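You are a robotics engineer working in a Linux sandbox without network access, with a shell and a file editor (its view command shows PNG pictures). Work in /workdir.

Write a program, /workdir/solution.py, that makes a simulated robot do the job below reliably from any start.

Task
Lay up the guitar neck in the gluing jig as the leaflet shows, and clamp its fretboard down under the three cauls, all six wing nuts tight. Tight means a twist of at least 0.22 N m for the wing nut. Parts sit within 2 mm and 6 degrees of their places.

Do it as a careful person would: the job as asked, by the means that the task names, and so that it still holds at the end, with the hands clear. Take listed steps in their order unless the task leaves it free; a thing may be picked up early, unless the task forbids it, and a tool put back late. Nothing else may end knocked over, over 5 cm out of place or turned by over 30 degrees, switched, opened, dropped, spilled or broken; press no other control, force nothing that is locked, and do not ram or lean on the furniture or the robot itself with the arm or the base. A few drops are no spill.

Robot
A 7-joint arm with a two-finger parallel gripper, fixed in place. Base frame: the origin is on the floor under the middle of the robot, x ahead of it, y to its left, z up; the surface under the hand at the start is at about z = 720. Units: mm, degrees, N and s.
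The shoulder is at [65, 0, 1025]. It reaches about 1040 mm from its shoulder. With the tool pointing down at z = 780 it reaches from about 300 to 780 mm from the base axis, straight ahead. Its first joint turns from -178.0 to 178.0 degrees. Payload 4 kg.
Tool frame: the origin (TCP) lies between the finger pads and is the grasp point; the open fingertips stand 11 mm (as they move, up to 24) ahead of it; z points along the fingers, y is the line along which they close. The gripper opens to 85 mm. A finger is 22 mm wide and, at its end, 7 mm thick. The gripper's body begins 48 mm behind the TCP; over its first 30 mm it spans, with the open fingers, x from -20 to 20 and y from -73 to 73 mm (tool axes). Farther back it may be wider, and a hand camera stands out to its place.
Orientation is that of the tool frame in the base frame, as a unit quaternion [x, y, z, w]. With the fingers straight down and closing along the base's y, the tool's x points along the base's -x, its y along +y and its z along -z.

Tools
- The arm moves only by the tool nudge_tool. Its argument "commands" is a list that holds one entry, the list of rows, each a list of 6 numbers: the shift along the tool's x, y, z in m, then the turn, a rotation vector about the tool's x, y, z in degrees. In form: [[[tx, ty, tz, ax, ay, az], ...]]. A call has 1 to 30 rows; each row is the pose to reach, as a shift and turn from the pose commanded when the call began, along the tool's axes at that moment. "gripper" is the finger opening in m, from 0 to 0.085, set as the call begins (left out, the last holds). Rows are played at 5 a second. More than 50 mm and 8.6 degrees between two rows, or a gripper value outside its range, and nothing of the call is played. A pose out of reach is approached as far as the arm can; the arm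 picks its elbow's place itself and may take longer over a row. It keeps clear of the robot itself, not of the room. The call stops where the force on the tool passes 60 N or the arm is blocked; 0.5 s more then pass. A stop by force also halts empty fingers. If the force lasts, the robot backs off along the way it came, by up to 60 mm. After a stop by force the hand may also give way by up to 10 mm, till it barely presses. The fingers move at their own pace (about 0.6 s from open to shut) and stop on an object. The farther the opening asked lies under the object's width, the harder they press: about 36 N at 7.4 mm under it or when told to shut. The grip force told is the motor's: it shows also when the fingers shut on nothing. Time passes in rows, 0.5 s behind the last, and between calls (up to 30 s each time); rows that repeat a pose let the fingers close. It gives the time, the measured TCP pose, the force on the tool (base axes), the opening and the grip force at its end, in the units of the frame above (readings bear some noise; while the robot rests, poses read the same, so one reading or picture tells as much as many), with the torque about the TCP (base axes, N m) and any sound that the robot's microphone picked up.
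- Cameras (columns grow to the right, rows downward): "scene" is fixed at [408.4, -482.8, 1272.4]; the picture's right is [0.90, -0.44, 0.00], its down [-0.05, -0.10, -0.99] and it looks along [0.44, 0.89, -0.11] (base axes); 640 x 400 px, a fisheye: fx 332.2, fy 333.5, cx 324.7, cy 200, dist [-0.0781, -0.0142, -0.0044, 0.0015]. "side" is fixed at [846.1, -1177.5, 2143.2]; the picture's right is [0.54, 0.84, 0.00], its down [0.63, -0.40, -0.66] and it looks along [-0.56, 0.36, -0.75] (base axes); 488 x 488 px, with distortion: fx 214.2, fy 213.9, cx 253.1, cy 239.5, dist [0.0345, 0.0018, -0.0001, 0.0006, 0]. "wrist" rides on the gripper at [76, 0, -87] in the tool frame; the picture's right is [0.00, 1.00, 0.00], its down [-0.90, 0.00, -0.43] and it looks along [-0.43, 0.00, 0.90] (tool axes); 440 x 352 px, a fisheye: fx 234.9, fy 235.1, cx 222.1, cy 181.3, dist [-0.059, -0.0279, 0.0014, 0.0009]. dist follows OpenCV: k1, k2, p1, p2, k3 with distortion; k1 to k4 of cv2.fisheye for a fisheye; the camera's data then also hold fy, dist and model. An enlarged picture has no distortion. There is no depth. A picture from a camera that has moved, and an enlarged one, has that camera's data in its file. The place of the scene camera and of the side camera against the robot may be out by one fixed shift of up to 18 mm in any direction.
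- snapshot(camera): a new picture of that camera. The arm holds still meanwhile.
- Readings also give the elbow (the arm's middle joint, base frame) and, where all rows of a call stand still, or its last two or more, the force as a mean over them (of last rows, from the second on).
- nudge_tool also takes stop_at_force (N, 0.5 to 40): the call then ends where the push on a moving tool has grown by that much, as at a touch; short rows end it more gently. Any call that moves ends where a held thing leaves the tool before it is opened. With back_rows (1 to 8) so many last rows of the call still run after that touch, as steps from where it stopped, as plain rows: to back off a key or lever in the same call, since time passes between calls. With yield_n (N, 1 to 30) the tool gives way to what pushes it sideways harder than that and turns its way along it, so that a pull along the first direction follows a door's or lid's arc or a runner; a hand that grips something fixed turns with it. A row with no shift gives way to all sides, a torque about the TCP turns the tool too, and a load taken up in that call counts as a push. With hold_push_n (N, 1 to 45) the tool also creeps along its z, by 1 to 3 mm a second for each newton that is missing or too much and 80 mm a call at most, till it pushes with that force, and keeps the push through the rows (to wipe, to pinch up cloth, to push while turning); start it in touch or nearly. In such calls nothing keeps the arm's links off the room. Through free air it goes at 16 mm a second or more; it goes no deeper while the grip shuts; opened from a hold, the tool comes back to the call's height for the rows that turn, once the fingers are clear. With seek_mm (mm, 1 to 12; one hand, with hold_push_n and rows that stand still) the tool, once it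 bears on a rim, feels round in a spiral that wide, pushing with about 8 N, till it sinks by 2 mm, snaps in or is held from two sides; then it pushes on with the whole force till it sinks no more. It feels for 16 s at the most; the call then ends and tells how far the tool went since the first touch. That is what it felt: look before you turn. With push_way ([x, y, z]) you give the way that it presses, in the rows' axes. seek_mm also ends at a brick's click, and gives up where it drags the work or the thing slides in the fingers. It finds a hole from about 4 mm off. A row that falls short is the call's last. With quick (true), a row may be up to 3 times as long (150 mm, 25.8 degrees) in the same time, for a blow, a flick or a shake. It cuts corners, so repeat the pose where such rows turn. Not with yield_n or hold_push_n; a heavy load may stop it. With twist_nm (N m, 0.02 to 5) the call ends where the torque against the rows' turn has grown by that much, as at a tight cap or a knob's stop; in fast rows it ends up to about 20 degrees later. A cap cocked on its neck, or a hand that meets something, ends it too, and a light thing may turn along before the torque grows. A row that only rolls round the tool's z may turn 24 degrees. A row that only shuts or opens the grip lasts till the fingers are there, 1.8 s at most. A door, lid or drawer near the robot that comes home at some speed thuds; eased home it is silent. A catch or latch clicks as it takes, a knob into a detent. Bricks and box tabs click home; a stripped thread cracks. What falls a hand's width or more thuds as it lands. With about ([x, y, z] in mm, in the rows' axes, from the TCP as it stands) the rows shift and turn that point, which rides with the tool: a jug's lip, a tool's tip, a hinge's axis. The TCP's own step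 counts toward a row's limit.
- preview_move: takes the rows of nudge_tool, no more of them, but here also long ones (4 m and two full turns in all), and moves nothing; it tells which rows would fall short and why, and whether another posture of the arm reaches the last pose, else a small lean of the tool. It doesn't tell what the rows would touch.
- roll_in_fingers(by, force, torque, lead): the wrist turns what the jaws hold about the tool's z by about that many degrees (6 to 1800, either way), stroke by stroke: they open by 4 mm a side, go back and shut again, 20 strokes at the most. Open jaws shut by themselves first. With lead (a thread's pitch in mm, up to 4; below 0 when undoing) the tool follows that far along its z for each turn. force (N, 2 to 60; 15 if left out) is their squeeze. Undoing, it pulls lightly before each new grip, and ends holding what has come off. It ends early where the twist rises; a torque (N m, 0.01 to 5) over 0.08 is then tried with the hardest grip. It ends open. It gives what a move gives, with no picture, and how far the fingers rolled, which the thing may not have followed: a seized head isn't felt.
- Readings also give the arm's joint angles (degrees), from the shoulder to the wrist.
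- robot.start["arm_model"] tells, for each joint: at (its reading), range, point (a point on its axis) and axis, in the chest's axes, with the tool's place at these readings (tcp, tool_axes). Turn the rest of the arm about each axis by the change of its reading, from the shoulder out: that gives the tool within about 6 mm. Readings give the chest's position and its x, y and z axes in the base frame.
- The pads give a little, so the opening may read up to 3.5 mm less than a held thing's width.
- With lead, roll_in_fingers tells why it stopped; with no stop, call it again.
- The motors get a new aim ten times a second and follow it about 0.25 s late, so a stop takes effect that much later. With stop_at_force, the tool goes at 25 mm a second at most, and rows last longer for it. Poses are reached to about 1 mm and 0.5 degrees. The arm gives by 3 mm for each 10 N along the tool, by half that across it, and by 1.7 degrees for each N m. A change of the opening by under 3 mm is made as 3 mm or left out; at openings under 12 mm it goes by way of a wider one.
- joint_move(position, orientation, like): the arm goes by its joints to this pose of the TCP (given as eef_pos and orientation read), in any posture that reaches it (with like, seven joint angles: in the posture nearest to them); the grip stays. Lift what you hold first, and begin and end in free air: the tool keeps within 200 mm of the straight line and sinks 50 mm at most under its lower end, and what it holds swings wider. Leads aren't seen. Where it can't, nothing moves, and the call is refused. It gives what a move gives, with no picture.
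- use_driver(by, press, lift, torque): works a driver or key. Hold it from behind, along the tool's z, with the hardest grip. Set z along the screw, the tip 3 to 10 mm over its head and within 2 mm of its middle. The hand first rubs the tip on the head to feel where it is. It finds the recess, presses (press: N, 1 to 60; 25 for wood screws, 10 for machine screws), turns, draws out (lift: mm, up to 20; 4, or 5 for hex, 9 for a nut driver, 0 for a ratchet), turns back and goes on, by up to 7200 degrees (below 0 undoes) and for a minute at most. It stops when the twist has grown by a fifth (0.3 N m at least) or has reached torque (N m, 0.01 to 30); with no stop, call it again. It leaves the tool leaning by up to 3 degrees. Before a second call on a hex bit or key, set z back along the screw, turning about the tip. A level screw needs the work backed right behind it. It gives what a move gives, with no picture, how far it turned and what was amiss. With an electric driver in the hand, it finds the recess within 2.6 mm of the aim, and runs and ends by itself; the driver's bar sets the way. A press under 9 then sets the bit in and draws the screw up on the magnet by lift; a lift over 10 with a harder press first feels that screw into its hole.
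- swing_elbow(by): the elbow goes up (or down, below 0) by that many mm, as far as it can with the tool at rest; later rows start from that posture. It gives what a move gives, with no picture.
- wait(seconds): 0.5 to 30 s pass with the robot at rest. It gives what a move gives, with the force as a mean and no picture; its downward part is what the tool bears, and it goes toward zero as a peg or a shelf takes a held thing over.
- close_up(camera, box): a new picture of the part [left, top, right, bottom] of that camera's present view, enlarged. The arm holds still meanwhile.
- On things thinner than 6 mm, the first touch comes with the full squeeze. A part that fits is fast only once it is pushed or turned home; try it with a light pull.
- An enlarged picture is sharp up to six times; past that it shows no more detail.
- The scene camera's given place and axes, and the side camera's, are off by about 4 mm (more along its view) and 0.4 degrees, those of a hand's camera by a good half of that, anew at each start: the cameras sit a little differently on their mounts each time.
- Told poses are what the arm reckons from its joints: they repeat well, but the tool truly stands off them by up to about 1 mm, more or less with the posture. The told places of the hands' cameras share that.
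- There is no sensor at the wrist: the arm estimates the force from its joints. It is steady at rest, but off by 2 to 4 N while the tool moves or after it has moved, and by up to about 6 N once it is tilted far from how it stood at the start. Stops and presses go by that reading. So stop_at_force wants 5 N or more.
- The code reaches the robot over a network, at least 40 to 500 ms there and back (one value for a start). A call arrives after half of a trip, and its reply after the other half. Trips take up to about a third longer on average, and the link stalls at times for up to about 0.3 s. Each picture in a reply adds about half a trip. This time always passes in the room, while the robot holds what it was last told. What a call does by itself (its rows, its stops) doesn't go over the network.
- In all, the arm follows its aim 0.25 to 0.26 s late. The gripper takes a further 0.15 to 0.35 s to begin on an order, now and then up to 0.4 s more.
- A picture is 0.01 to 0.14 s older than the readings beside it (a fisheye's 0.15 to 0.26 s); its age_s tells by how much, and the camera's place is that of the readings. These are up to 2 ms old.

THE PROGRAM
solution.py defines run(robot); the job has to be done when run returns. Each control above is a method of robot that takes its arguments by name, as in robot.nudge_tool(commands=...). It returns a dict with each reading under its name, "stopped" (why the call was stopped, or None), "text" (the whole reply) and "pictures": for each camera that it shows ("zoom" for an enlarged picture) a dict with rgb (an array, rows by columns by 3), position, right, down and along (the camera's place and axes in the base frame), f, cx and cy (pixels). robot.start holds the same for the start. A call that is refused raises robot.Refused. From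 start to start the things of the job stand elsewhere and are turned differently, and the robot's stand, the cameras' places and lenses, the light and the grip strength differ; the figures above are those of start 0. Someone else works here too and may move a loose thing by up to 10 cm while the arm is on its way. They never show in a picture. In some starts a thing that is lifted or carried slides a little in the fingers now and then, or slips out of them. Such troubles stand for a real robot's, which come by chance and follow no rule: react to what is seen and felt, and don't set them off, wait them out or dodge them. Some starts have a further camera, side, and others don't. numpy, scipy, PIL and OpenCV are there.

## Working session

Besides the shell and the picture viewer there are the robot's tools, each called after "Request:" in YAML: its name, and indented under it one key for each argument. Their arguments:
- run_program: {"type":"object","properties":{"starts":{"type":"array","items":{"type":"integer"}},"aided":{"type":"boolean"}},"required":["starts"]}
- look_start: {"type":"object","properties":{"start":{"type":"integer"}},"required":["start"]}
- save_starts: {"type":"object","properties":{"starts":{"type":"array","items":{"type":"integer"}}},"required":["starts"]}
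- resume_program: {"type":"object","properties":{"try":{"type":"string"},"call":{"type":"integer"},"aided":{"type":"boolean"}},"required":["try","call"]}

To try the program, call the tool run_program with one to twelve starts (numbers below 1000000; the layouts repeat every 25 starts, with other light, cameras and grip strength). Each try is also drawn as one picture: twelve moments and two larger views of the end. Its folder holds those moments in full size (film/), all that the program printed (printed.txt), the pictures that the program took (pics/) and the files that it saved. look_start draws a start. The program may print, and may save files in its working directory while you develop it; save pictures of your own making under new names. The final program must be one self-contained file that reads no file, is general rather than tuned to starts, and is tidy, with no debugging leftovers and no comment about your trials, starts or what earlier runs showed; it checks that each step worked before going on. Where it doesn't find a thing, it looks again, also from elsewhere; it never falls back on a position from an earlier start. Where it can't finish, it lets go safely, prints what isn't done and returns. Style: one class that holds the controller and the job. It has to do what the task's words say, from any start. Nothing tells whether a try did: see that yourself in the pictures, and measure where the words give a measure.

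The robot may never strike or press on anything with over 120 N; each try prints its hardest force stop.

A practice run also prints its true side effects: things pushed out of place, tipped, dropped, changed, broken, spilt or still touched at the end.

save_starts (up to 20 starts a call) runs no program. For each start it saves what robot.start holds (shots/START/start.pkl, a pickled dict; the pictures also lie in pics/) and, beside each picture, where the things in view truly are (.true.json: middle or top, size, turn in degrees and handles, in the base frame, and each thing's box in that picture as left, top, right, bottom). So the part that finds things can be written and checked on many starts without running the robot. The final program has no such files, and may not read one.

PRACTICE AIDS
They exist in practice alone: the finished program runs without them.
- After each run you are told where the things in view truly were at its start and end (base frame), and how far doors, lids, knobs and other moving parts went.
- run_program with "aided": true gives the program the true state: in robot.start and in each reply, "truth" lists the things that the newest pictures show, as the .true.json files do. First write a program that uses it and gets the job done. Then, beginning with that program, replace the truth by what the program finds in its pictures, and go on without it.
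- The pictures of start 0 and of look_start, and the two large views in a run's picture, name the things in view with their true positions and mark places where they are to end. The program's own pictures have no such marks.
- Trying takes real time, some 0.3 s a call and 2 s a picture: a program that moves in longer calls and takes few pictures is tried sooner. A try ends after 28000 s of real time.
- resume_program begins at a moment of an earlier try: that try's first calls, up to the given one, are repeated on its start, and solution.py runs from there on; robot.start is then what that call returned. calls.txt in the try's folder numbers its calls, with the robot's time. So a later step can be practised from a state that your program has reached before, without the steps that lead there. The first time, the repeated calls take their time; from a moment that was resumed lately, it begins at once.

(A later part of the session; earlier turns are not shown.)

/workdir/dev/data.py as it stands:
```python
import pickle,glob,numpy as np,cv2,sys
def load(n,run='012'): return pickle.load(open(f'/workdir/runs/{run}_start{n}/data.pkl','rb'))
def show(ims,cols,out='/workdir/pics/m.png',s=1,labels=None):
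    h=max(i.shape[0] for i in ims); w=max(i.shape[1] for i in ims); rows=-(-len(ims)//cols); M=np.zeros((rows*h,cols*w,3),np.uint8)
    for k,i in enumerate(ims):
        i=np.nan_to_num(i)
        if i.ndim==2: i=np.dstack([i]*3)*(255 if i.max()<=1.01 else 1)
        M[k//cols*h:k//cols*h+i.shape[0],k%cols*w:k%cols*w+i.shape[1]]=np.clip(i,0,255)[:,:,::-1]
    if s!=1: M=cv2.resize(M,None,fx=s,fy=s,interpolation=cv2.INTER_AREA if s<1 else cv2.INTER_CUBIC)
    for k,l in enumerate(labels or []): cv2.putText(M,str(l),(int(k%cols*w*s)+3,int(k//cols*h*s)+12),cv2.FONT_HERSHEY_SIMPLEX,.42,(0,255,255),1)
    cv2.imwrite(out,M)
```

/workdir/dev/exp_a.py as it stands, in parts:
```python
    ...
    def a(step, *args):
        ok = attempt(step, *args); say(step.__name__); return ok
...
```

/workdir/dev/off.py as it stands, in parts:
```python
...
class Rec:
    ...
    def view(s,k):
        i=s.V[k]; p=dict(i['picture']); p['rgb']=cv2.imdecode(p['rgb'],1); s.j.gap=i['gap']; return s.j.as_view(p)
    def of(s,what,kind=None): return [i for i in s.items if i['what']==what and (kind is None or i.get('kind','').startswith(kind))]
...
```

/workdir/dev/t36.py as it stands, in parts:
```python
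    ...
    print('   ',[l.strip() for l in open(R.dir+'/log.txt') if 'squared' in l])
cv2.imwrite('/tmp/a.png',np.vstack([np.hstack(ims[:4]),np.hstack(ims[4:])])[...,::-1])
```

Request:
run_program:
  starts: [50,51,52,53,54,55,56,57,58,59,60,61]
  aided: true

```text
start 50: the program ran to its end; ended at 2208 s after 925 calls; force stops 0; side effects: none; picture: runs/036_start50/film.png
truly, at the start (base frame, mm): truss rod middle [316.0, 358.0, 733.0], turned -45.0 degrees; carbon strip middle [340.0, 382.0, 733.0], turned -45.0 degrees; carbon strip middle [364.0, 407.0, 733.0], turned -45.0 degrees; slotted fretboard middle [277.0, 319.0, 731.0], turned -45.0 degrees; bone nut middle [574.0, 91.0, 726.0], turned -114.0 degrees; cork-faced caul middle [554.0, 14.0, 729.0], turned 42.0 degrees; cork-faced caul middle [536.0, 155.0, 729.0], turned -26.0 degrees; cork-faced caul middle [668.0, 133.0, 729.0], turned 85.0 degrees; wing nut middle [216.0, 589.0, 727.0], turned -43.0 degrees; wing nut middle [186.0, 574.0, 727.0], turned -74.0 degrees; wing nut middle [9.0, 744.0, 727.0], turned -24.0 degrees; wing nut middle [48.0, 678.0, 727.0], turned -17.0 degrees; wing nut middle [-15.0, 605.0, 727.0], turned -32.0 degrees; wing nut middle [137.0, 751.0, 727.0], turned 84.0 degrees
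truly, at the end (base frame, mm): truss rod middle [482.0, 424.0, 755.0], turned -45.0 degrees; carbon strip middle [482.0, 405.0, 755.0], turned -45.0 degrees; carbon strip middle [502.0, 425.0, 755.0], turned -45.0 degrees; slotted fretboard middle [491.0, 415.0, 763.0], turned -45.0 degrees; bone nut middle [326.0, 580.0, 763.0], turned -46.0 degrees; cork-faced caul middle [605.0, 300.0, 775.0], turned 134.0 degrees; cork-faced caul middle [485.0, 421.0, 775.0], turned -45.0 degrees; cork-faced caul middle [366.0, 542.0, 775.0], turned 135.0 degrees; wing nut middle [332.0, 508.0, 795.0], turned 19.0 degrees; wing nut middle [398.0, 575.0, 795.0], turned 174.0 degrees; wing nut middle [639.0, 334.0, 795.0], turned 67.0 degrees; wing nut middle [518.0, 455.0, 795.0], turned 30.0 degrees; wing nut middle [452.0, 388.0, 795.0], turned 12.0 degrees; wing nut middle [572.0, 268.0, 795.0], turned -12.0 degrees; leaflet middle [576.0, 630.0, 853.0], turned -41.0 degrees
truly, parts that move: tool box lid turns from 0 (shut) to 105 (open) degrees: -0 at the start, -0 to -0 on the way, -0 at the end; right tool box catch turns from 0 (shut) to 100 (open) degrees: -0 at the start, -0 to -0 on the way, -0 at the end
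[152] the hand has no room to take the bone nut.
[395] the wing nut is no longer where it was.
[921] The neck is laid up, and all six wing nuts are tight.

start 51: the program ran to its end; ended at 3086 s after 1207 calls; force stops 1, the hardest at 70 N; side effects: none; picture: runs/036_start51/film.png
truly, at the start (base frame, mm): truss rod middle [352.0, 394.0, 733.0], turned -45.0 degrees; carbon strip middle [376.0, 418.0, 733.0], turned -45.0 degrees; carbon strip middle [400.0, 442.0, 733.0], turned -45.0 degrees; slotted fretboard middle [312.0, 354.0, 731.0], turned -45.0 degrees; bone nut middle [545.0, 199.0, 726.0], turned 89.0 degrees; cork-faced caul middle [667.0, 92.0, 729.0], turned -44.0 degrees; cork-faced caul middle [575.0, 142.0, 729.0], turned 141.0 degrees; cork-faced caul middle [632.0, 126.0, 729.0], turned -49.0 degrees; wing nut middle [86.0, 553.0, 728.0], turned -146.0 degrees; wing nut middle [321.0, 541.0, 728.0], turned -57.0 degrees; wing nut middle [211.0, 802.0, 727.0], turned 9.0 degrees; wing nut middle [82.0, 715.0, 727.0], turned -61.0 degrees; wing nut middle [134.0, 627.0, 729.0], turned -20.0 degrees; wing nut middle [154.0, 716.0, 727.0], turned 176.0 degrees
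truly, at the end (base frame, mm): truss rod middle [518.0, 459.0, 755.0], turned -45.0 degrees; carbon strip middle [517.0, 440.0, 755.0], turned -45.0 degrees; carbon strip middle [537.0, 460.0, 755.0], turned -45.0 degrees; slotted fretboard middle [526.0, 451.0, 763.0], turned -45.0 degrees; bone nut middle [362.0, 615.0, 763.0], turned 135.0 degrees; cork-faced caul middle [520.0, 456.0, 775.0], turned -45.0 degrees; cork-faced caul middle [641.0, 337.0, 775.0], turned 135.0 degrees; cork-faced caul middle [401.0, 578.0, 775.0], turned -45.0 degrees; wing nut middle [434.0, 610.0, 795.0], turned -47.0 degrees; wing nut middle [323.0, 553.0, 727.0], turned -52.0 degrees; wing nut middle [674.0, 370.0, 795.0], turned -173.0 degrees; wing nut middle [554.0, 490.0, 795.0], turned 148.0 degrees; wing nut middle [487.0, 423.0, 795.0], turned 44.0 degrees; wing nut middle [367.0, 544.0, 795.0], turned 134.0 degrees
truly, parts that move: tool box lid turns from 0 (shut) to 105 (open) degrees: -0 at the start, -0 to -0 on the way, -0 at the end; right tool box catch turns from 0 (shut) to 100 (open) degrees: -0 at the start, -0 to -0 on the way, -0 at the end
[663] the fingers did not shut on the wing nut.
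[690] the fingers did not shut on the wing nut.
[725] the wing nut slipped out of the fingers.
[747] the hand has no room to take the wing nut.
[776] the arm was stopped on its way.
[916] no wing nut was found.
[1058] no wing nut was found.
[1200] no wing nut was found.
[1203] Not done: a wing nut, tightening a pair of wing nuts, checking a pair

start 52: the program ran to its end; ended at 2425 s after 1173 calls; force stops 0; side effects: none; picture: runs/036_start52/film.png
truly, at the start (base frame, mm): truss rod middle [281.0, 394.0, 733.0], turned -45.0 degrees; carbon strip middle [305.0, 418.0, 733.0], turned -45.0 degrees; carbon strip middle [329.0, 442.0, 733.0], turned -45.0 degrees; slotted fretboard middle [241.0, 354.0, 731.0], turned -45.0 degrees; bone nut middle [542.0, 137.0, 726.0], turned 142.0 degrees; cork-faced caul middle [466.0, 209.0, 729.0], turned 128.0 degrees; cork-faced caul middle [494.0, 166.0, 729.0], turned -50.0 degrees; cork-faced caul middle [735.0, 275.0, 729.0], turned -99.0 degrees; wing nut middle [-79.0, 738.0, 727.0], turned 168.0 degrees; wing nut middle [155.0, 609.0, 727.0], turned 28.0 degrees; wing nut middle [129.0, 668.0, 727.0], turned 2.0 degrees; wing nut middle [98.0, 588.0, 727.0], turned 153.0 degrees; wing nut middle [-14.0, 702.0, 727.0], turned -148.0 degrees; wing nut middle [89.0, 763.0, 727.0], turned -99.0 degrees
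truly, at the end (base frame, mm): truss rod middle [447.0, 459.0, 755.0], turned -45.0 degrees; carbon strip middle [467.0, 459.0, 755.0], turned -45.0 degrees; carbon strip middle [329.0, 439.0, 734.0], turned -45.0 degrees; slotted fretboard middle [241.0, 354.0, 731.0], turned -45.0 degrees; bone nut middle [542.0, 137.0, 726.0], turned 142.0 degrees; cork-faced caul middle [466.0, 209.0, 729.0], turned 128.0 degrees; cork-faced caul middle [494.0, 166.0, 729.0], turned -50.0 degrees; cork-faced caul middle [735.0, 275.0, 729.0], turned -99.0 degrees; wing nut middle [-79.0, 738.0, 727.0], turned 168.0 degrees; wing nut middle [155.0, 609.0, 727.0], turned 28.0 degrees; wing nut middle [129.0, 668.0, 727.0], turned 2.0 degrees; wing nut middle [98.0, 588.0, 727.0], turned 153.0 degrees; wing nut middle [-14.0, 702.0, 727.0], turned -148.0 degrees; wing nut middle [89.0, 763.0, 727.0], turned -99.0 degrees; leaflet middle [565.0, 616.0, 853.0], turned -46.0 degrees
truly, parts that move: tool box lid turns from 0 (shut) to 105 (open) degrees: -0 at the start, -0 to -0 on the way, -0 at the end
[84] the carbon strip slipped out of the fingers.
[272] no carbon strip was found.
[400] no carbon strip was found.
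[528] no carbon strip was found.
[656] no carbon strip was found.
[784] no carbon strip was found.
[912] no carbon strip was found.
[1040] no carbon strip was found.
[1168] no carbon strip was found.
[1169] Not done: a carbon strip, the fretboard, the bone nut, a caul, a caul,

start 53: the program ran to its end; ended at 2428 s after 945 calls; force stops 0; side effects: none; picture: runs/036_start53/film.png
truly, at the start (base frame, mm): truss rod middle [477.0, 180.0, 733.0], turned -90.0 degrees; carbon strip middle [511.0, 180.0, 733.0], turned -90.0 degrees; carbon strip middle [545.0, 180.0, 733.0], turned -90.0 degrees; slotted fretboard middle [421.0, 180.0, 731.0], turned -90.0 degrees; bone nut middle [579.0, -186.0, 726.0], turned 22.0 degrees; cork-faced caul middle [473.0, -111.0, 729.0], turned -73.0 degrees; cork-faced caul middle [385.0, -151.0, 729.0], turned 1.0 degrees; cork-faced caul middle [487.0, -247.0, 729.0], turned 59.0 degrees; wing nut middle [559.0, 503.0, 727.0], turned 33.0 degrees; wing nut middle [402.0, 505.0, 729.0], turned -138.0 degrees; wing nut middle [625.0, 594.0, 727.0], turned 105.0 degrees; wing nut middle [418.0, 439.0, 726.0], turned -33.0 degrees; wing nut middle [537.0, 423.0, 727.0], turned 47.0 degrees; wing nut middle [553.0, 627.0, 727.0], turned -63.0 degrees
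truly, at the end (base frame, mm): truss rod middle [641.0, 109.0, 755.0], turned -90.0 degrees; carbon strip middle [627.0, 96.0, 755.0], turned -90.0 degrees; carbon strip middle [655.0, 94.0, 755.0], turned -90.0 degrees; slotted fretboard middle [641.0, 97.0, 763.0], turned -90.0 degrees; bone nut middle [641.0, 330.0, 763.0], turned 90.0 degrees; cork-faced caul middle [641.0, 105.0, 775.0], turned -90.0 degrees; cork-faced caul middle [642.0, -65.0, 775.0], turned 90.0 degrees; cork-faced caul middle [642.0, 275.0, 775.0], turned 90.0 degrees; wing nut middle [594.0, -65.0, 795.0], turned -56.0 degrees; wing nut middle [688.0, 105.0, 795.0], turned 105.0 degrees; wing nut middle [594.0, 105.0, 795.0], turned -30.0 degrees; wing nut middle [688.0, 275.0, 795.0], turned 11.0 degrees; wing nut middle [688.0, -65.0, 795.0], turned -85.0 degrees; wing nut middle [594.0, 275.0, 795.0], turned -24.0 degrees; leaflet middle [866.0, 191.0, 853.0], turned -96.0 degrees
truly, parts that move: tool box lid turns from 0 (shut) to 105 (open) degrees: -0 at the start, -0 to -0 on the way, -0 at the end; right tool box catch turns from 0 (shut) to 100 (open) degrees: -0 at the start, -0 to -0 on the way, -0 at the end
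[332] the wing nut is no longer where it was.
[472] the fingers did not shut on the wing nut.
[941] The neck is laid up, and all six wing nuts are tight.

start 54: the program ran to its end; ended at 2180 s after 823 calls; force stops 0; side effects: none; picture: runs/036_start54/film.png
truly, at the start (base frame, mm): truss rod middle [427.0, 80.0, 733.0], turned -90.0 degrees; carbon strip middle [461.0, 80.0, 733.0], turned -90.0 degrees; carbon strip middle [495.0, 80.0, 733.0], turned -90.0 degrees; slotted fretboard middle [371.0, 80.0, 731.0], turned -90.0 degrees; bone nut middle [304.0, -70.0, 726.0], turned -174.0 degrees; cork-faced caul middle [444.0, -190.0, 729.0], turned -100.0 degrees; cork-faced caul middle [672.0, -303.0, 729.0], turned 113.0 degrees; cork-faced caul middle [477.0, -332.0, 729.0], turned 143.0 degrees; wing nut middle [357.0, 472.0, 727.0], turned -168.0 degrees; wing nut middle [570.0, 468.0, 727.0], turned -109.0 degrees; wing nut middle [313.0, 280.0, 727.0], turned -79.0 degrees; wing nut middle [494.0, 415.0, 727.0], turned -99.0 degrees; wing nut middle [388.0, 526.0, 727.0], turned 156.0 degrees; wing nut middle [462.0, 526.0, 727.0], turned -104.0 degrees; leaflet middle [812.0, 82.0, 853.0], turned -101.0 degrees
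truly, at the end (base frame, mm): truss rod middle [591.0, 9.0, 755.0], turned -90.0 degrees; carbon strip middle [577.0, -4.0, 755.0], turned -90.0 degrees; carbon strip middle [605.0, -4.0, 755.0], turned -90.0 degrees; slotted fretboard middle [591.0, -3.0, 763.0], turned -90.0 degrees; bone nut middle [592.0, 230.0, 763.0], turned -90.0 degrees; cork-faced caul middle [591.0, 5.0, 775.0], turned -90.0 degrees; cork-faced caul middle [592.0, -166.0, 775.0], turned 90.0 degrees; cork-faced caul middle [592.0, 175.0, 775.0], turned 90.0 degrees; wing nut middle [544.0, -165.0, 795.0], turned -162.0 degrees; wing nut middle [544.0, 5.0, 795.0], turned 153.0 degrees; wing nut middle [638.0, -165.0, 795.0], turned 106.0 degrees; wing nut middle [544.0, 175.0, 795.0], turned 158.0 degrees; wing nut middle [638.0, 175.0, 795.0], turned -75.0 degrees; wing nut middle [638.0, 5.0, 795.0], turned 138.0 degrees; leaflet middle [812.0, 82.0, 853.0], turned -101.0 degrees
truly, parts that move: tool box lid turns from 0 (shut) to 105 (open) degrees: -0 at the start, -0 to -0 on the way, -0 at the end
[258] the wing nut is no longer where it was.
[819] The neck is laid up, and all six wing nuts are tight.

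start 55: the program ran to its end; ended at 2025 s after 753 calls; force stops 0; side effects: none; picture: runs/036_start55/film.png
truly, at the start (base frame, mm): truss rod middle [493.0, 252.0, 733.0], turned -45.0 degrees; carbon strip middle [517.0, 276.0, 733.0], turned -45.0 degrees; carbon strip middle [541.0, 300.0, 733.0], turned -45.0 degrees; slotted fretboard middle [453.0, 213.0, 731.0], turned -45.0 degrees; bone nut middle [757.0, -25.0, 726.0], turned -78.0 degrees; cork-faced caul middle [694.0, 46.0, 729.0], turned -45.0 degrees; cork-faced caul middle [710.0, 6.0, 729.0], turned -45.0 degrees; cork-faced caul middle [659.0, -69.0, 729.0], turned 43.0 degrees; wing nut middle [270.0, 524.0, 731.0], turned 122.0 degrees; wing nut middle [319.0, 638.0, 727.0], turned 96.0 degrees; wing nut middle [116.0, 503.0, 727.0], turned 45.0 degrees; wing nut middle [245.0, 579.0, 727.0], turned 117.0 degrees; wing nut middle [366.0, 458.0, 727.0], turned -169.0 degrees; wing nut middle [314.0, 556.0, 727.0], turned 69.0 degrees
truly, at the end (base frame, mm): truss rod middle [659.0, 317.0, 755.0], turned -45.0 degrees; carbon strip middle [658.0, 298.0, 755.0], turned -45.0 degrees; carbon strip middle [679.0, 318.0, 755.0], turned -45.0 degrees; slotted fretboard middle [668.0, 310.0, 763.0], turned -45.0 degrees; bone nut middle [503.0, 474.0, 763.0], turned -45.0 degrees; cork-faced caul middle [662.0, 315.0, 775.0], turned -45.0 degrees; cork-faced caul middle [782.0, 195.0, 775.0], turned -45.0 degrees; cork-faced caul middle [542.0, 435.0, 775.0], turned 135.0 degrees; wing nut middle [629.0, 282.0, 795.0], turned 161.0 degrees; wing nut middle [749.0, 162.0, 795.0], turned -90.0 degrees; wing nut middle [695.0, 348.0, 795.0], turned 63.0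 degrees; wing nut middle [508.0, 402.0, 795.0], turned -145.0 degrees; wing nut middle [575.0, 469.0, 795.0], turned 143.0 degrees; wing nut middle [815.0, 228.0, 795.0], turned 26.0 degrees; leaflet middle [755.0, 497.0, 853.0], turned -46.0 degrees
truly, parts that move: tool box lid turns from 0 (shut) to 105 (open) degrees: -0 at the start, -0 to -0 on the way, -0 at the end; right tool box catch turns from 0 (shut) to 100 (open) degrees: -0 at the start, -0 to -0 on the way, -0 at the end
[197] the caul is no longer where it was.
[749] The neck is laid up, and all six wing nuts are tight.

start 56: the program ran to its end; ended at 1985 s after 805 calls; force stops 0; side effects: none; picture: runs/036_start56/film.png
truly, at the start (base frame, mm): truss rod middle [316.0, 358.0, 733.0], turned -45.0 degrees; carbon strip middle [340.0, 382.0, 733.0], turned -45.0 degrees; carbon strip middle [364.0, 407.0, 733.0], turned -45.0 degrees; slotted fretboard middle [277.0, 319.0, 731.0], turned -45.0 degrees; bone nut middle [594.0, -15.0, 726.0], turned -17.0 degrees; cork-faced caul middle [505.0, 61.0, 729.0], turned -179.0 degrees; cork-faced caul middle [587.0, 150.0, 729.0], turned -46.0 degrees; cork-faced caul middle [711.0, 146.0, 729.0], turned -96.0 degrees; wing nut middle [-42.0, 588.0, 727.0], turned 118.0 degrees; wing nut middle [130.0, 568.0, 729.0], turned -92.0 degrees; wing nut middle [147.0, 774.0, 727.0], turned 109.0 degrees; wing nut middle [-5.0, 615.0, 727.0], turned 122.0 degrees; wing nut middle [89.0, 600.0, 728.0], turned 21.0 degrees; wing nut middle [47.0, 709.0, 727.0], turned 27.0 degrees
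truly, at the end (base frame, mm): truss rod middle [483.0, 424.0, 755.0], turned -45.0 degrees; carbon strip middle [482.0, 404.0, 755.0], turned -45.0 degrees; carbon strip middle [502.0, 425.0, 755.0], turned -45.0 degrees; slotted fretboard middle [491.0, 415.0, 763.0], turned -45.0 degrees; bone nut middle [326.0, 581.0, 763.0], turned -45.0 degrees; cork-faced caul middle [486.0, 422.0, 775.0], turned 135.0 degrees; cork-faced caul middle [366.0, 542.0, 775.0], turned -45.0 degrees; cork-faced caul middle [606.0, 301.0, 775.0], turned -45.0 degrees; wing nut middle [398.0, 575.0, 795.0], turned 55.0 degrees; wing nut middle [452.0, 388.0, 795.0], turned 169.0 degrees; wing nut middle [572.0, 268.0, 795.0], turned -2.0 degrees; wing nut middle [332.0, 508.0, 795.0], turned 8.0 degrees; wing nut middle [639.0, 334.0, 795.0], turned 51.0 degrees; wing nut middle [518.0, 455.0, 795.0], turned 35.0 degrees; leaflet middle [608.0, 599.0, 853.0], turned -50.0 degrees
truly, parts that move: tool box lid turns from 0 (shut) to 105 (open) degrees: -0 at the start, -0 to -0 on the way, -0 at the end; right tool box catch turns from 0 (shut) to 100 (open) degrees: -0 at the start, -0 to -0 on the way, -0 at the end
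[198] the caul is no longer where it was.
[801] The neck is laid up, and all six wing nuts are tight.

start 57: the program ran to its end; ended at 2026 s after 811 calls; force stops 0; side effects: none; picture: runs/036_start57/film.png
truly, at the start (base frame, mm): truss rod middle [493.0, 182.0, 733.0], turned -45.0 degrees; carbon strip middle [517.0, 206.0, 733.0], turned -45.0 degrees; carbon strip middle [485.0, 30.0, 725.0], turned -42.0 degrees; slotted fretboard middle [453.0, 142.0, 731.0], turned -45.0 degrees; bone nut middle [868.0, -34.0, 726.0], turned 4.0 degrees; cork-faced caul middle [747.0, 30.0, 729.0], turned -143.0 degrees; cork-faced caul middle [710.0, -66.0, 729.0], turned -46.0 degrees; cork-faced caul middle [784.0, -97.0, 729.0], turned -45.0 degrees; wing nut middle [204.0, 318.0, 727.0], turned -106.0 degrees; wing nut middle [163.0, 539.0, 727.0], turned 37.0 degrees; wing nut middle [345.0, 414.0, 727.0], turned 55.0 degrees; wing nut middle [116.0, 508.0, 727.0], turned 36.0 degrees; wing nut middle [379.0, 609.0, 727.0], turned -107.0 degrees; wing nut middle [88.0, 434.0, 727.0], turned -28.0 degrees
truly, at the end (base frame, mm): truss rod middle [659.0, 248.0, 755.0], turned -45.0 degrees; carbon strip middle [679.0, 247.0, 755.0], turned -45.0 degrees; carbon strip middle [659.0, 227.0, 755.0], turned -45.0 degrees; slotted fretboard middle [668.0, 239.0, 763.0], turned -45.0 degrees; bone nut middle [503.0, 404.0, 763.0], turned 135.0 degrees; cork-faced caul middle [662.0, 245.0, 775.0], turned -45.0 degrees; cork-faced caul middle [541.0, 364.0, 775.0], turned -45.0 degrees; cork-faced caul middle [782.0, 125.0, 775.0], turned -45.0 degrees; wing nut middle [815.0, 158.0, 795.0], turned -154.0 degrees; wing nut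 middle [575.0, 398.0, 795.0], turned 55.0 degrees; wing nut middle [749.0, 91.0, 795.0], turned 113.0 degrees; wing nut middle [695.0, 278.0, 795.0], turned 54.0 degrees; wing nut middle [629.0, 211.0, 795.0], turned 145.0 degrees; wing nut middle [508.0, 332.0, 795.0], turned -173.0 degrees; leaflet middle [810.0, 390.0, 853.0], turned -45.0 degrees
truly, parts that move: tool box lid turns from 0 (shut) to 105 (open) degrees: -0 at the start, -0 to -0 on the way, -0 at the end
[807] The neck is laid up, and all six wing nuts are tight.

start 58: the program ran to its end; ended at 2359 s after 952 calls; force stops 0; side effects: none; picture: runs/036_start58/film.png
truly, at the start (base frame, mm): truss rod middle [477.0, 130.0, 733.0], turned -90.0 degrees; carbon strip middle [511.0, 130.0, 733.0], turned -90.0 degrees; carbon strip middle [545.0, 130.0, 733.0], turned -90.0 degrees; slotted fretboard middle [421.0, 130.0, 731.0], turned -90.0 degrees; bone nut middle [572.0, 78.0, 726.0], turned 167.0 degrees; cork-faced caul middle [500.0, -170.0, 729.0], turned 77.0 degrees; cork-faced caul middle [426.0, -280.0, 729.0], turned -169.0 degrees; cork-faced caul middle [568.0, -270.0, 729.0], turned 78.0 degrees; wing nut middle [527.0, 357.0, 727.0], turned 47.0 degrees; wing nut middle [398.0, 443.0, 727.0], turned 93.0 degrees; wing nut middle [353.0, 374.0, 727.0], turned 93.0 degrees; wing nut middle [590.0, 496.0, 727.0], turned -132.0 degrees
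truly, at the end (base frame, mm): truss rod middle [641.0, 59.0, 755.0], turned -90.0 degrees; carbon strip middle [627.0, 46.0, 755.0], turned -90.0 degrees; carbon strip middle [655.0, 45.0, 755.0], turned -90.0 degrees; slotted fretboard middle [641.0, 47.0, 763.0], turned -90.0 degrees; bone nut middle [641.0, 279.0, 763.0], turned 90.0 degrees; cork-faced caul middle [641.0, 55.0, 775.0], turned 90.0 degrees; cork-faced caul middle [641.0, -116.0, 775.0], turned -90.0 degrees; cork-faced caul middle [642.0, 225.0, 775.0], turned 90.0 degrees; wing nut middle [688.0, 55.0, 795.0], turned 8.0 degrees; wing nut middle [594.0, 55.0, 795.0], turned -50.0 degrees; wing nut middle [688.0, -115.0, 795.0], turned -86.0 degrees; wing nut middle [594.0, 225.0, 795.0], turned -30.0 degrees; wing nut middle [688.0, 225.0, 795.0], turned 36.0 degrees; wing nut middle [594.0, -115.0, 795.0], turned -50.0 degrees; leaflet middle [859.0, 159.0, 853.0], turned -99.0 degrees
truly, parts that move: tool box lid turns from 0 (shut) to 105 (open) degrees: -0 at the start, -0 to -0 on the way, -0 at the end; right tool box catch turns from 0 (shut) to 100 (open) degrees: -0 at the start, -0 to -0 on the way, -0 at the end
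[315] the wing nut is no longer where it was.
[674] the wing nut slipped out of the fingers.
[948] The neck is laid up, and all six wing nuts are tight.

start 59: the program ran to its end; ended at 2545 s after 910 calls; force stops 0; side effects: none; picture: runs/036_start59/film.png
truly, at the start (base frame, mm): truss rod middle [477.0, 180.0, 733.0], turned -90.0 degrees; carbon strip middle [511.0, 180.0, 733.0], turned -90.0 degrees; carbon strip middle [545.0, 180.0, 733.0], turned -90.0 degrees; slotted fretboard middle [421.0, 180.0, 731.0], turned -90.0 degrees; bone nut middle [399.0, -147.0, 726.0], turned -165.0 degrees; cork-faced caul middle [496.0, -93.0, 729.0], turned -104.0 degrees; cork-faced caul middle [488.0, -190.0, 729.0], turned -111.0 degrees; cork-faced caul middle [519.0, -272.0, 729.0], turned 106.0 degrees; wing nut middle [470.0, 643.0, 727.0], turned -164.0 degrees; wing nut middle [559.0, 483.0, 727.0], turned 159.0 degrees; wing nut middle [423.0, 487.0, 728.0], turned 75.0 degrees; wing nut middle [348.0, 420.0, 727.0], turned -67.0 degrees; wing nut middle [386.0, 601.0, 727.0], turned -130.0 degrees; wing nut middle [621.0, 593.0, 727.0], turned 127.0 degrees
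truly, at the end (base frame, mm): truss rod middle [641.0, 109.0, 755.0], turned -90.0 degrees; carbon strip middle [627.0, 96.0, 755.0], turned -90.0 degrees; carbon strip middle [655.0, 95.0, 755.0], turned -90.0 degrees; slotted fretboard middle [641.0, 96.0, 763.0], turned -90.0 degrees; bone nut middle [641.0, 330.0, 763.0], turned 90.0 degrees; cork-faced caul middle [641.0, -65.0, 775.0], turned -90.0 degrees; cork-faced caul middle [641.0, 105.0, 775.0], turned -90.0 degrees; cork-faced caul middle [641.0, 276.0, 775.0], turned 90.0 degrees; wing nut middle [688.0, 105.0, 795.0], turned 32.0 degrees; wing nut middle [594.0, -65.0, 795.0], turned -53.0 degrees; wing nut middle [688.0, -65.0, 795.0], turned 170.0 degrees; wing nut middle [688.0, 275.0, 795.0], turned 49.0 degrees; wing nut middle [594.0, 275.0, 795.0], turned -158.0 degrees; wing nut middle [594.0, 105.0, 795.0], turned 132.0 degrees; leaflet middle [837.0, 91.0, 853.0], turned -87.0 degrees
truly, parts that move: tool box lid turns from 0 (shut) to 105 (open) degrees: -0 at the start, -0 to -0 on the way, -0 at the end; right tool box catch turns from 0 (shut) to 100 (open) degrees: -0 at the start, -0 to -0 on the way, -0 at the end
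[620] the fingers did not shut on the wing nut.
[648] the fingers did not shut on the wing nut.
[906] The neck is laid up, and all six wing nuts are tight.

start 60: the program ran to its end; ended at 2398 s after 806 calls; force stops 0; side effects: none; picture: runs/036_start60/film.png
truly, at the start (base frame, mm): truss rod middle [316.0, 429.0, 733.0], turned -45.0 degrees; carbon strip middle [340.0, 453.0, 733.0], turned -45.0 degrees; carbon strip middle [364.0, 477.0, 733.0], turned -45.0 degrees; slotted fretboard middle [276.0, 390.0, 731.0], turned -45.0 degrees; bone nut middle [614.0, 227.0, 726.0], turned 18.0 degrees; cork-faced caul middle [494.0, 230.0, 729.0], turned -43.0 degrees; cork-faced caul middle [529.0, 161.0, 729.0], turned -41.0 degrees; cork-faced caul middle [621.0, 110.0, 729.0], turned 4.0 degrees; wing nut middle [101.0, 789.0, 727.0], turned 51.0 degrees; wing nut middle [28.0, 798.0, 727.0], turned -35.0 degrees; wing nut middle [39.0, 563.0, 727.0], turned -8.0 degrees; wing nut middle [109.0, 656.0, 728.0], turned -86.0 degrees; wing nut middle [157.0, 710.0, 727.0], turned 13.0 degrees; wing nut middle [-12.0, 679.0, 727.0], turned -97.0 degrees
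truly, at the end (base frame, mm): truss rod middle [482.0, 495.0, 755.0], turned -45.0 degrees; carbon strip middle [482.0, 475.0, 755.0], turned -45.0 degrees; carbon strip middle [502.0, 495.0, 755.0], turned -45.0 degrees; slotted fretboard middle [491.0, 487.0, 763.0], turned -45.0 degrees; bone nut middle [326.0, 650.0, 763.0], turned -45.0 degrees; cork-faced caul middle [604.0, 372.0, 775.0], turned -45.0 degrees; cork-faced caul middle [485.0, 492.0, 775.0], turned -45.0 degrees; cork-faced caul middle [365.0, 612.0, 775.0], turned -45.0 degrees; wing nut middle [639.0, 405.0, 795.0], turned 59.0 degrees; wing nut middle [518.0, 525.0, 795.0], turned 135.0 degrees; wing nut middle [398.0, 646.0, 795.0], turned -56.0 degrees; wing nut middle [452.0, 459.0, 795.0], turned 21.0 degrees; wing nut middle [572.0, 339.0, 795.0], turned 9.0 degrees; wing nut middle [332.0, 579.0, 795.0], turned -119.0 degrees; leaflet middle [607.0, 650.0, 853.0], turned -49.0 degrees
truly, parts that move: tool box lid turns from 0 (shut) to 105 (open) degrees: -0 at the start, -0 to -0 on the way, -0 at the end; right tool box catch turns from 0 (shut) to 100 (open) degrees: -0 at the start, -0 to -0 on the way, -0 at the end
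[802] The neck is laid up, and all six wing nuts are tight.

start 61: the program ran to its end; ended at 1981 s after 824 calls; force stops 0; side effects: none; picture: runs/036_start61/film.png
truly, at the start (base frame, mm): truss rod middle [477.0, 130.0, 733.0], turned -90.0 degrees; carbon strip middle [362.0, 398.0, 725.0], turned -89.0 degrees; carbon strip middle [545.0, 130.0, 733.0], turned -90.0 degrees; slotted fretboard middle [421.0, 130.0, 731.0], turned -90.0 degrees; bone nut middle [458.0, -300.0, 726.0], turned -176.0 degrees; cork-faced caul middle [471.0, -169.0, 729.0], turned -116.0 degrees; cork-faced caul middle [404.0, -290.0, 729.0], turned -169.0 degrees; cork-faced caul middle [558.0, -299.0, 729.0], turned 81.0 degrees; wing nut middle [562.0, 619.0, 727.0], turned -67.0 degrees; wing nut middle [487.0, 461.0, 729.0], turned 110.0 degrees; wing nut middle [541.0, 362.0, 727.0], turned -86.0 degrees; wing nut middle [702.0, 533.0, 727.0], turned -52.0 degrees; wing nut middle [408.0, 561.0, 727.0], turned -50.0 degrees; wing nut middle [425.0, 398.0, 727.0], turned 151.0 degrees
truly, at the end (base frame, mm): truss rod middle [641.0, 58.0, 755.0], turned -90.0 degrees; carbon strip middle [627.0, 45.0, 755.0], turned -90.0 degrees; carbon strip middle [655.0, 45.0, 755.0], turned -90.0 degrees; slotted fretboard middle [641.0, 47.0, 763.0], turned -90.0 degrees; bone nut middle [642.0, 279.0, 763.0], turned -90.0 degrees; cork-faced caul middle [642.0, 54.0, 775.0], turned -90.0 degrees; cork-faced caul middle [641.0, -116.0, 775.0], turned -90.0 degrees; cork-faced caul middle [642.0, 225.0, 775.0], turned 90.0 degrees; wing nut middle [594.0, 55.0, 795.0], turned -38.0 degrees; wing nut middle [688.0, 55.0, 795.0], turned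 -19.0 degrees; wing nut middle [688.0, 225.0, 795.0], turned 93.0 degrees; wing nut middle [688.0, -115.0, 795.0], turned -26.0 degrees; wing nut middle [594.0, 225.0, 795.0], turned -16.0 degrees; wing nut middle [594.0, -115.0, 795.0], turned -39.0 degrees; leaflet middle [853.0, 152.0, 853.0], turned -89.0 degrees
truly, parts that move: right tool box catch turns from 0 (shut) to 100 (open) degrees: -0 at the start, -0 to -0 on the way, -0 at the end; tool box lid turns from 0 (shut) to 105 (open) degrees: -0 at the start, -0 to -0 on the way, -0 at the end
[820] The neck is laid up, and all six wing nuts are tight.
```

```bash
cd /workdir; grep -h "   bone\|squared" runs/036_*/log.txt | paste - - | cut -c1-120; sed -n '/\[6[45][0-9]\]/,$p' runs/036_start51/log.txt | cut -c1-130 | head -50
```

```text
   squared 44.0 18.2 [-0.4  0.6 -0.3]	   bone 0.94 [0.6  0.42 0.  ]
   squared 44.2 17.6 [0.2 0.2 0.1]	   squared 44.1 18.0 [0.3 0.1 0.2]
   bone 1.0 [-0.4   0.09  0.  ]	   squared 43.9 18.3 [ 0.2 -0.2 -0.1]
   bone 0.99 [-0.12  0.61  0.  ]	   squared 44.0 18.1 [0.1 0.3 0.2]
   bone 0.97 [-0.57 -0.08  0.  ]	   squared 43.9 20.1 [-0.3 -0.   0.1]
   bone 1.0 [-0.21  0.35  0.  ]	   squared 44.0 16.2 [-0.   0.1  0.5]
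   bone 0.99 [-0.25  0.4   0.  ]	   squared 44.0 18.0 [-0.5  0.3  0.4]
   bone 0.96 [ 0.34 -0.63  0.  ]	   squared 44.0 17.9 [-0.3  0.2  0.2]
   bone 0.98 [ 0.68 -0.26  0.  ]	   squared 44.0 17.6 [-0.  -0.1  0.1]
   bone 1.0 [ 0.54 -0.35  0.  ]	   squared 44.1 18.5 [ 0.  -0.4  0.3]
   bone 1.0 [0.8  0.22 0.  ]	
  [658] settle wing nut at [-200.6  -81.8    7.9] tilt 86 share 0.97 score 0.89
Trouble: the fingers did not shut on the wing nut.
  [685] settle wing nut at [-198.9  -84.7    6.4] tilt 120 share 0.97 score 0.95
Trouble: the fingers did not shut on the wing nut.
  [712] settle wing nut at [-196.2  -83.4    8.4] tilt 90 share 0.97 score 0.94
  [719] settle wing nut at [-198.9  -84.     6.9] tilt 118 share 0.97 score 0.95
Trouble: the wing nut slipped out of the fingers.
  [747] settle wing nut at [-205.2  -75.9    7.2] tilt 91 share 1.00 score 0.95
Trouble: the hand has no room to take the wing nut.
  [769] settle wing nut at [-205.   -76.2    7.6] tilt 92 share 0.98 score 0.94
Trouble: the arm was stopped on its way.
  [800] settle wing nut at [-207.6  -72.     7.5] tilt 90 share 0.96 score 0.93
  [820] settle wing nut at [-207.4  -71.9    7.9] tilt 88 share 0.97 score 0.94
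  [824] settle wing nut at [-150.4   59.5    3.6] tilt 115 share 0.02 score 0.00
  [828] settle wing nut at [ 0.4 66.  13.3] tilt 15 share 0.08 score 0.04
  [828] settle wing nut at [-36.6  58.8   5.2] tilt 114 share 0.19 score 0.21
  [832] settle wing nut at [155.2  58.5   5.1] tilt 7 share 0.13 score 0.17
  [836] settle wing nut at [-145.   -55.    25.7] tilt 14 share 0.05 score -0.00
  [840] settle wing nut at [ -8.  -63.4   6.4] tilt 122 share 0.12 score 0.03
  [860] settle wing nut at [-207.6  -72.1    7.2] tilt 89 share 0.97 score 0.94
  [864] settle wing nut at [-152.7   58.6    6.7] tilt 92 share 0.04 score -0.00
  [868] settle wing nut at [-19.3  63.3   5.7] tilt 17 share 0.16 score 0.20
  [872] settle wing nut at [-14.7 -59.5   6. ] tilt 116 share 0.04 score -0.01
  [876] settle wing nut at [180.7  56.3   9. ] tilt 13 share 0.06 score 0.04
  [876] settle wing nut at [147.6  66.7  15.7] tilt 80 share 0.26 score 0.21
  [880] settle wing nut at [-150.6  -54.3   25.1] tilt 8 share 0.03 score -0.01
  [880] settle wing nut at [-195.6  -82.2   12.9] tilt 7 share 0.36 score 0.42
  [900] settle wing nut at [-207.5  -72.1    8.2] tilt 89 share 0.96 score 0.93
  [904] settle wing nut at [12.6 61.8 12.3] tilt 6 share 0.02 score -0.00
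  [904] settle wing nut at [-31.8  64.6   5.7] tilt 19 share 0.30 score 0.25
  [908] settle wing nut at [154.3  65.6   8. ] tilt 69 share 0.18 score 0.22
  [912] settle wing nut at [  6.1 -64.    8.4] tilt 3 share 0.05 score 0.00
  [912] settle wing nut at [-12.  -58.4  -4.3] tilt 116 share 0.19 score 0.15
  [916] settle wing nut at [170.6  62.    4.6] tilt 92 share 0.09 score 0.01
  [916] settle wing nut at [128.8  68.5   6. ] tilt 98 share 0.30 score 0.03
Trouble: no wing nut was found.
  [938] settle wing nut at [-207.6  -72.     7.9] tilt 89 share 0.98 score 0.94
  [958] settle wing nut at [-207.5  -72.     7.6] tilt 88 share 0.97 score 0.94
  [962] settle wing nut at [-150.7   61.    10.2] tilt 4 share 0.03 score 0.00
  [966] settle wing nut at [ 0.2 66.1 12.2] tilt 16 share 0.08 score 0.04
  [966] settle wing nut at [-36.8  57.4   2.1] tilt 109 share 0.15 score 0.10
  [970] settle wing nut at [155.2  58.7   5.2] tilt 6 share 0.14 score 0.17
  [974] settle wing nut at [-151.6  -60.4   22.3] tilt 88 share 0.02 score -0.00
  [978] settle wing nut at [ -8.6 -64.2  10.4] tilt 89 share 0.07 score 0.06
  [982] settle wing nut at [167.3  64.7   8.2] tilt 12 share 0.05 score -0.00
  [982] settle wing nut at [124.6  64.7   3.6] tilt 31 share 0.23 score 0.27
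  [1002] settle wing nut at [-207.6  -72.     7.2] tilt 88 share 0.98 score 0.94
  [1006] settle wing nut at [-18.   62.6  10.5] tilt 15 share 0.17 score 0.23
  [1010] settle wing nut at [-155.9   60.2   10.2] tilt 3 share 0.04 score -0.00
  [1014] settle wing nut at [-14.4 -58.1   3.2] tilt 118 share 0.04 score -0.00
```

```bash
cd /workdir; cat dev/mv.sh; dev/mv.sh 036_start51 652 780 200 | grep -v close_up | awk '$1<667 || ($1>684 && $1<692) || ($1>716 && $1<727) || $1>768'
```

```text
#!/bin/bash
# mv.sh run from to [width]
awk -v a=$2 -v b=$3 '$1>=a && $1<=b' /workdir/runs/$1/moves.txt | sed -E "s/nudge_tool//; s/'commands'/n/; s/'stop_at_force'/saf/; s/'gripper'/g/; s/np.float64\(([0-9.]{1,6})[0-9]*\)/\1/g; s/'mean force: \[[^]]*\]',? ?//; s/ None \[\]//; s/, /,/g" | grep -v close_up | cut -c1-${4:-200}
652 1834.3  {n: 8,'twist_nm': 0.35} p [169.2,46.3,92.6] F [0.3,-0.1,-0.1] T [-0.09,-0.06,-0.02] gap 19.2 0.9 [40,72,44,31,-42,84,-47]
653 1835.6  {n: 2} p [169.6,46.2,92.5] F [-0.4,-0.8,-0.8] T [0.17,-0.17,-0.1] gap 18.9 0.0 [40,72,43,30,-41,83,-39]
654 1837.2  {n: 4} p [169.6,46.6,117.8] F [-0.6,0.3,-1.0] T [0.07,-0.25,-0.17] gap 18.9 0.0 [39,71,43,28,-40,86,-40]
655 1841.2  {n: 14,g: 0.085} p [-179.7,-137.9,98.6] F [-0.7,-0.4,-0.5] T [-0.04,-0.29,-0.1] gap 85.1 0.1 [80,41,25,97,-28,38,24]
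657 1845.3  {n: 13,g: 0.085} p [-90.3,-102.0,68.4] F [0.4,0.0,-1.3] T [0.15,-0.18,-0.01] gap 85.1 0.0 [37,49,-5,89,-32,44,108]
659 1867.7  {n: 11,g: 0.0189} p [-210.9,-79.8,71.5] F [0.2,0.1,0.7] T [-0.04,-0.16,-0.1] gap 18.2 0.0 [76,55,12,68,1,59,84]
661 1871.0  {n: 8,saf: 18.0} p [-211.2,-78.8,39.8] F [-0.4,-1.4,6.0] T [0.13,-0.3,0.14] gap 18.2 0.0 [75,58,11,69,1,55,83]
662 1872.3  {n: 2} p [-211.3,-79.8,39.6] F [-0.4,0.0,0.4] T [0.09,-0.33,0.02] gap 18.2 0.2 [75,58,11,68,1,55,83]
663 1873.7  {n: 1,g: 0.0} p [-211.1,-79.8,39.5] F [0.1,-0.4,0.2] T [0.11,-0.14,0.0] gap 0.0 24.2 [75,58,11,68,1,55,83]
664 1875.0  {n: 1,g: 0.01} p [-211.1,-79.7,39.7] F [0.4,-0.3,0.4] T [0.08,-0.11,0.01] gap 9.9 0.1 [75,58,11,68,1,55,83]
665 1876.9  {n: 5} p [-211.4,-79.2,79.9] F [1.1,-0.1,-0.8] T [-0.02,0.02,-0.33] gap 9.9 0.1 [75,55,10,67,2,60,84]
666 1881.6  {n: 19,g: 0.085} p [290.6,-70.1,241.2] F [0.4,0.2,0.9] T [-0.17,0.02,-0.07] gap 85.1 0.0 [28,45,29,58,-28,73,43]
686 1941.7  {n: 20,g: 0.0457} p [-200.3,-87.0,69.8] F [-0.5,0.1,1.1] T [-0.11,-0.22,-0.03] gap 46.1 0.1 [74,54,19,72,-18,57,-35]
688 1944.9  {n: 8,saf: 18.0} p [-200.4,-87.7,34.8] F [0.5,-0.3,2.1] T [-0.1,0.01,0.06] gap 46.1 0.1 [74,57,18,73,-19,53,-35]
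689 1946.2  {n: 2} p [-200.4,-87.6,35.0] F [0.6,-0.3,1.8] T [-0.11,0.02,0.06] gap 46.1 0.0 [74,57,18,73,-19,53,-35]
690 1948.1  {n: 1,g: 0.0} p [-200.5,-86.5,38.5] F [1.3,-0.5,4.6] T [0.14,-0.09,0.03] gap 0.0 20.0 [74,56,18,73,-19,53,-35]
691 1950.0  {n: 1,g: 0.01} p [-200.4,-86.8,38.5] F [0.4,-0.1,0.0] T [0.07,-0.03,0.01] gap 9.9 0.0 [74,56,18,73,-19,53,-35]
718 2009.8  {n: 13,g: 0.085} p [-85.7,-104.2,68.5] F [1.8,-0.6,0.3] T [0.15,0.07,0.08] gap 85.1 0.0 [24,52,-26,90,-6,39,88]
720 2033.6  {n: 16,g: 0.0517} p [-201.5,-88.7,68.0] F [1.0,-1.1,0.3] T [0.18,-0.01,0.08] gap 52.5 0.0 [65,49,-13,88,43,40,92]
722 2036.8  {n: 8,saf: 18.0} p [-201.7,-88.9,34.2] F [0.7,-1.1,3.0] T [0.14,-0.04,-0.06] gap 52.5 0.0 [66,52,-11,89,45,36,88]
723 2038.0  {n: 2} p [-201.9,-89.2,34.1] F [0.3,-0.8,1.5] T [0.18,0.03,0.05] gap 52.5 0.2 [66,52,-11,89,45,36,88]
724 2039.9  {n: 1,g: 0.0} p [-201.4,-88.7,34.8] F [0.1,-1.7,1.6] T [0.12,-0.08,0.0] gap 9.9 29.7 [67,52,-11,89,46,36,88]
725 2040.6  {n: 4} p [-202.4,-88.9,37.2] F [0.5,-0.9,1.1] T [0.24,0.0,0.05] gap 0.0 21.4 [67,52,-11,89,45,36,88] stopped in row 1: the held thing left the tool; the commanded pose is now the measured 
726 2042.0  {n: 1,g: 0.01} p [-202.1,-89.0,36.9] F [0.9,-1.5,1.0] T [0.22,-0.01,0.06] gap 9.9 0.1 [67,52,-11,89,45,36,88]
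770 2173.6  {n: 27,g: 0.0506} p [-214.0,-94.2,58.1] F [0.3,-1.7,1.6] T [0.22,-0.05,0.02] gap 50.6 0.1 [109,60,33,100,57,25,-132]
772 2176.8  {n: 8,saf: 18.0} p [-214.7,-95.2,24.4] F [-1.2,-1.5,2.9] T [0.29,-0.05,0.07] gap 50.6 0.5 [108,64,31,98,61,25,-139]
773 2178.0  {n: 2} p [-214.2,-95.4,24.3] F [-0.3,-1.5,1.1] T [0.22,-0.13,0.04] gap 50.6 0.0 [108,64,31,98,61,25,-138]
774 2180.0  {n: 1,g: 0.0} p [-225.8,-90.4,26.0] F [-1.7,12.6,0.9] T [0.46,-0.49,-0.1] gap 16.3 30.0 [109,64,32,98,61,24,-139]
775 2181.7  {n: 4} p [-225.6,-89.9,26.2] F [10.1,16.3,-31.6] T [0.44,-0.61,-0.06] gap 16.3 29.8 [107,63,31,98,60,23,-136]
776 2183.3  {n: 15} p [-229.2,-87.5,33.4] F [1.0,4.4,5.1] T [0.4,-0.33,0.04] gap 0.0 24.4 [106,61,30,98,59,23,-131] stopped in row 4: the force on the tool passed its limit at 70 N (the readings are f
777 2185.2  {n: 1,g: 0.01} p [-229.2,-86.5,34.1] F [-0.1,-0.2,3.0] T [0.29,-0.2,-0.03] gap 9.6 0.1 [106,61,30,98,59,22,-130] None ['stops so far: 1,the hardest at 70 N']
778 2187.1  {n: 5} p [-225.8,-90.4,69.4] F [0.1,-0.4,-0.7] T [0.14,-0.14,-0.21] gap 9.9 0.0 [104,56,27,99,57,26,-124] None ['stops so far: 1,the hardest at 70 N']
779 2191.4  {n: 17,g: 0.085} p [291.2,-70.1,240.2] F [0.3,-0.5,-0.6] T [-0.03,-0.02,0.1] gap 85.1 0.1 [7,46,-20,57,11,70,22] None ['stops so far: 1,the hardest at 70 N']
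780 2192.8  {n: 3} p [290.9,-69.9,241.4] F [0.5,-0.3,-1.3] T [-0.09,0.01,0.12] gap 85.1 0.1 [7,46,-20,56,11,71,22] None ['stops so far: 1,the hardest at 70 N']
```

```bash
cd /workdir/dev; cat > t37.py <<'E'
from off import *
R=Rec(sys.argv[1]); calls=list(map(int,sys.argv[2:])); ims=[]
for i in R.of('view'):
    if i['call'] in calls:
        v=R.view(i['id']); im=cv2.resize(v.picture['rgb'],(300,300),interpolation=cv2.INTER_AREA); cv2.putText(im,str(i['call']),(5,25),0,0.8,(255,0,0),2); ims.append(im)
while len(ims)>5 and len(ims)%5: ims.append(ims[0]*0)
cv2.imwrite('/tmp/a.png',np.vstack([np.hstack(ims[k:k+5]) for k in range(0,len(ims),5)])[...,::-1])
E
python3 t37.py 036_start51 656 660 683 687 721 745 767 771 798 800
```

```text
(no output)
```

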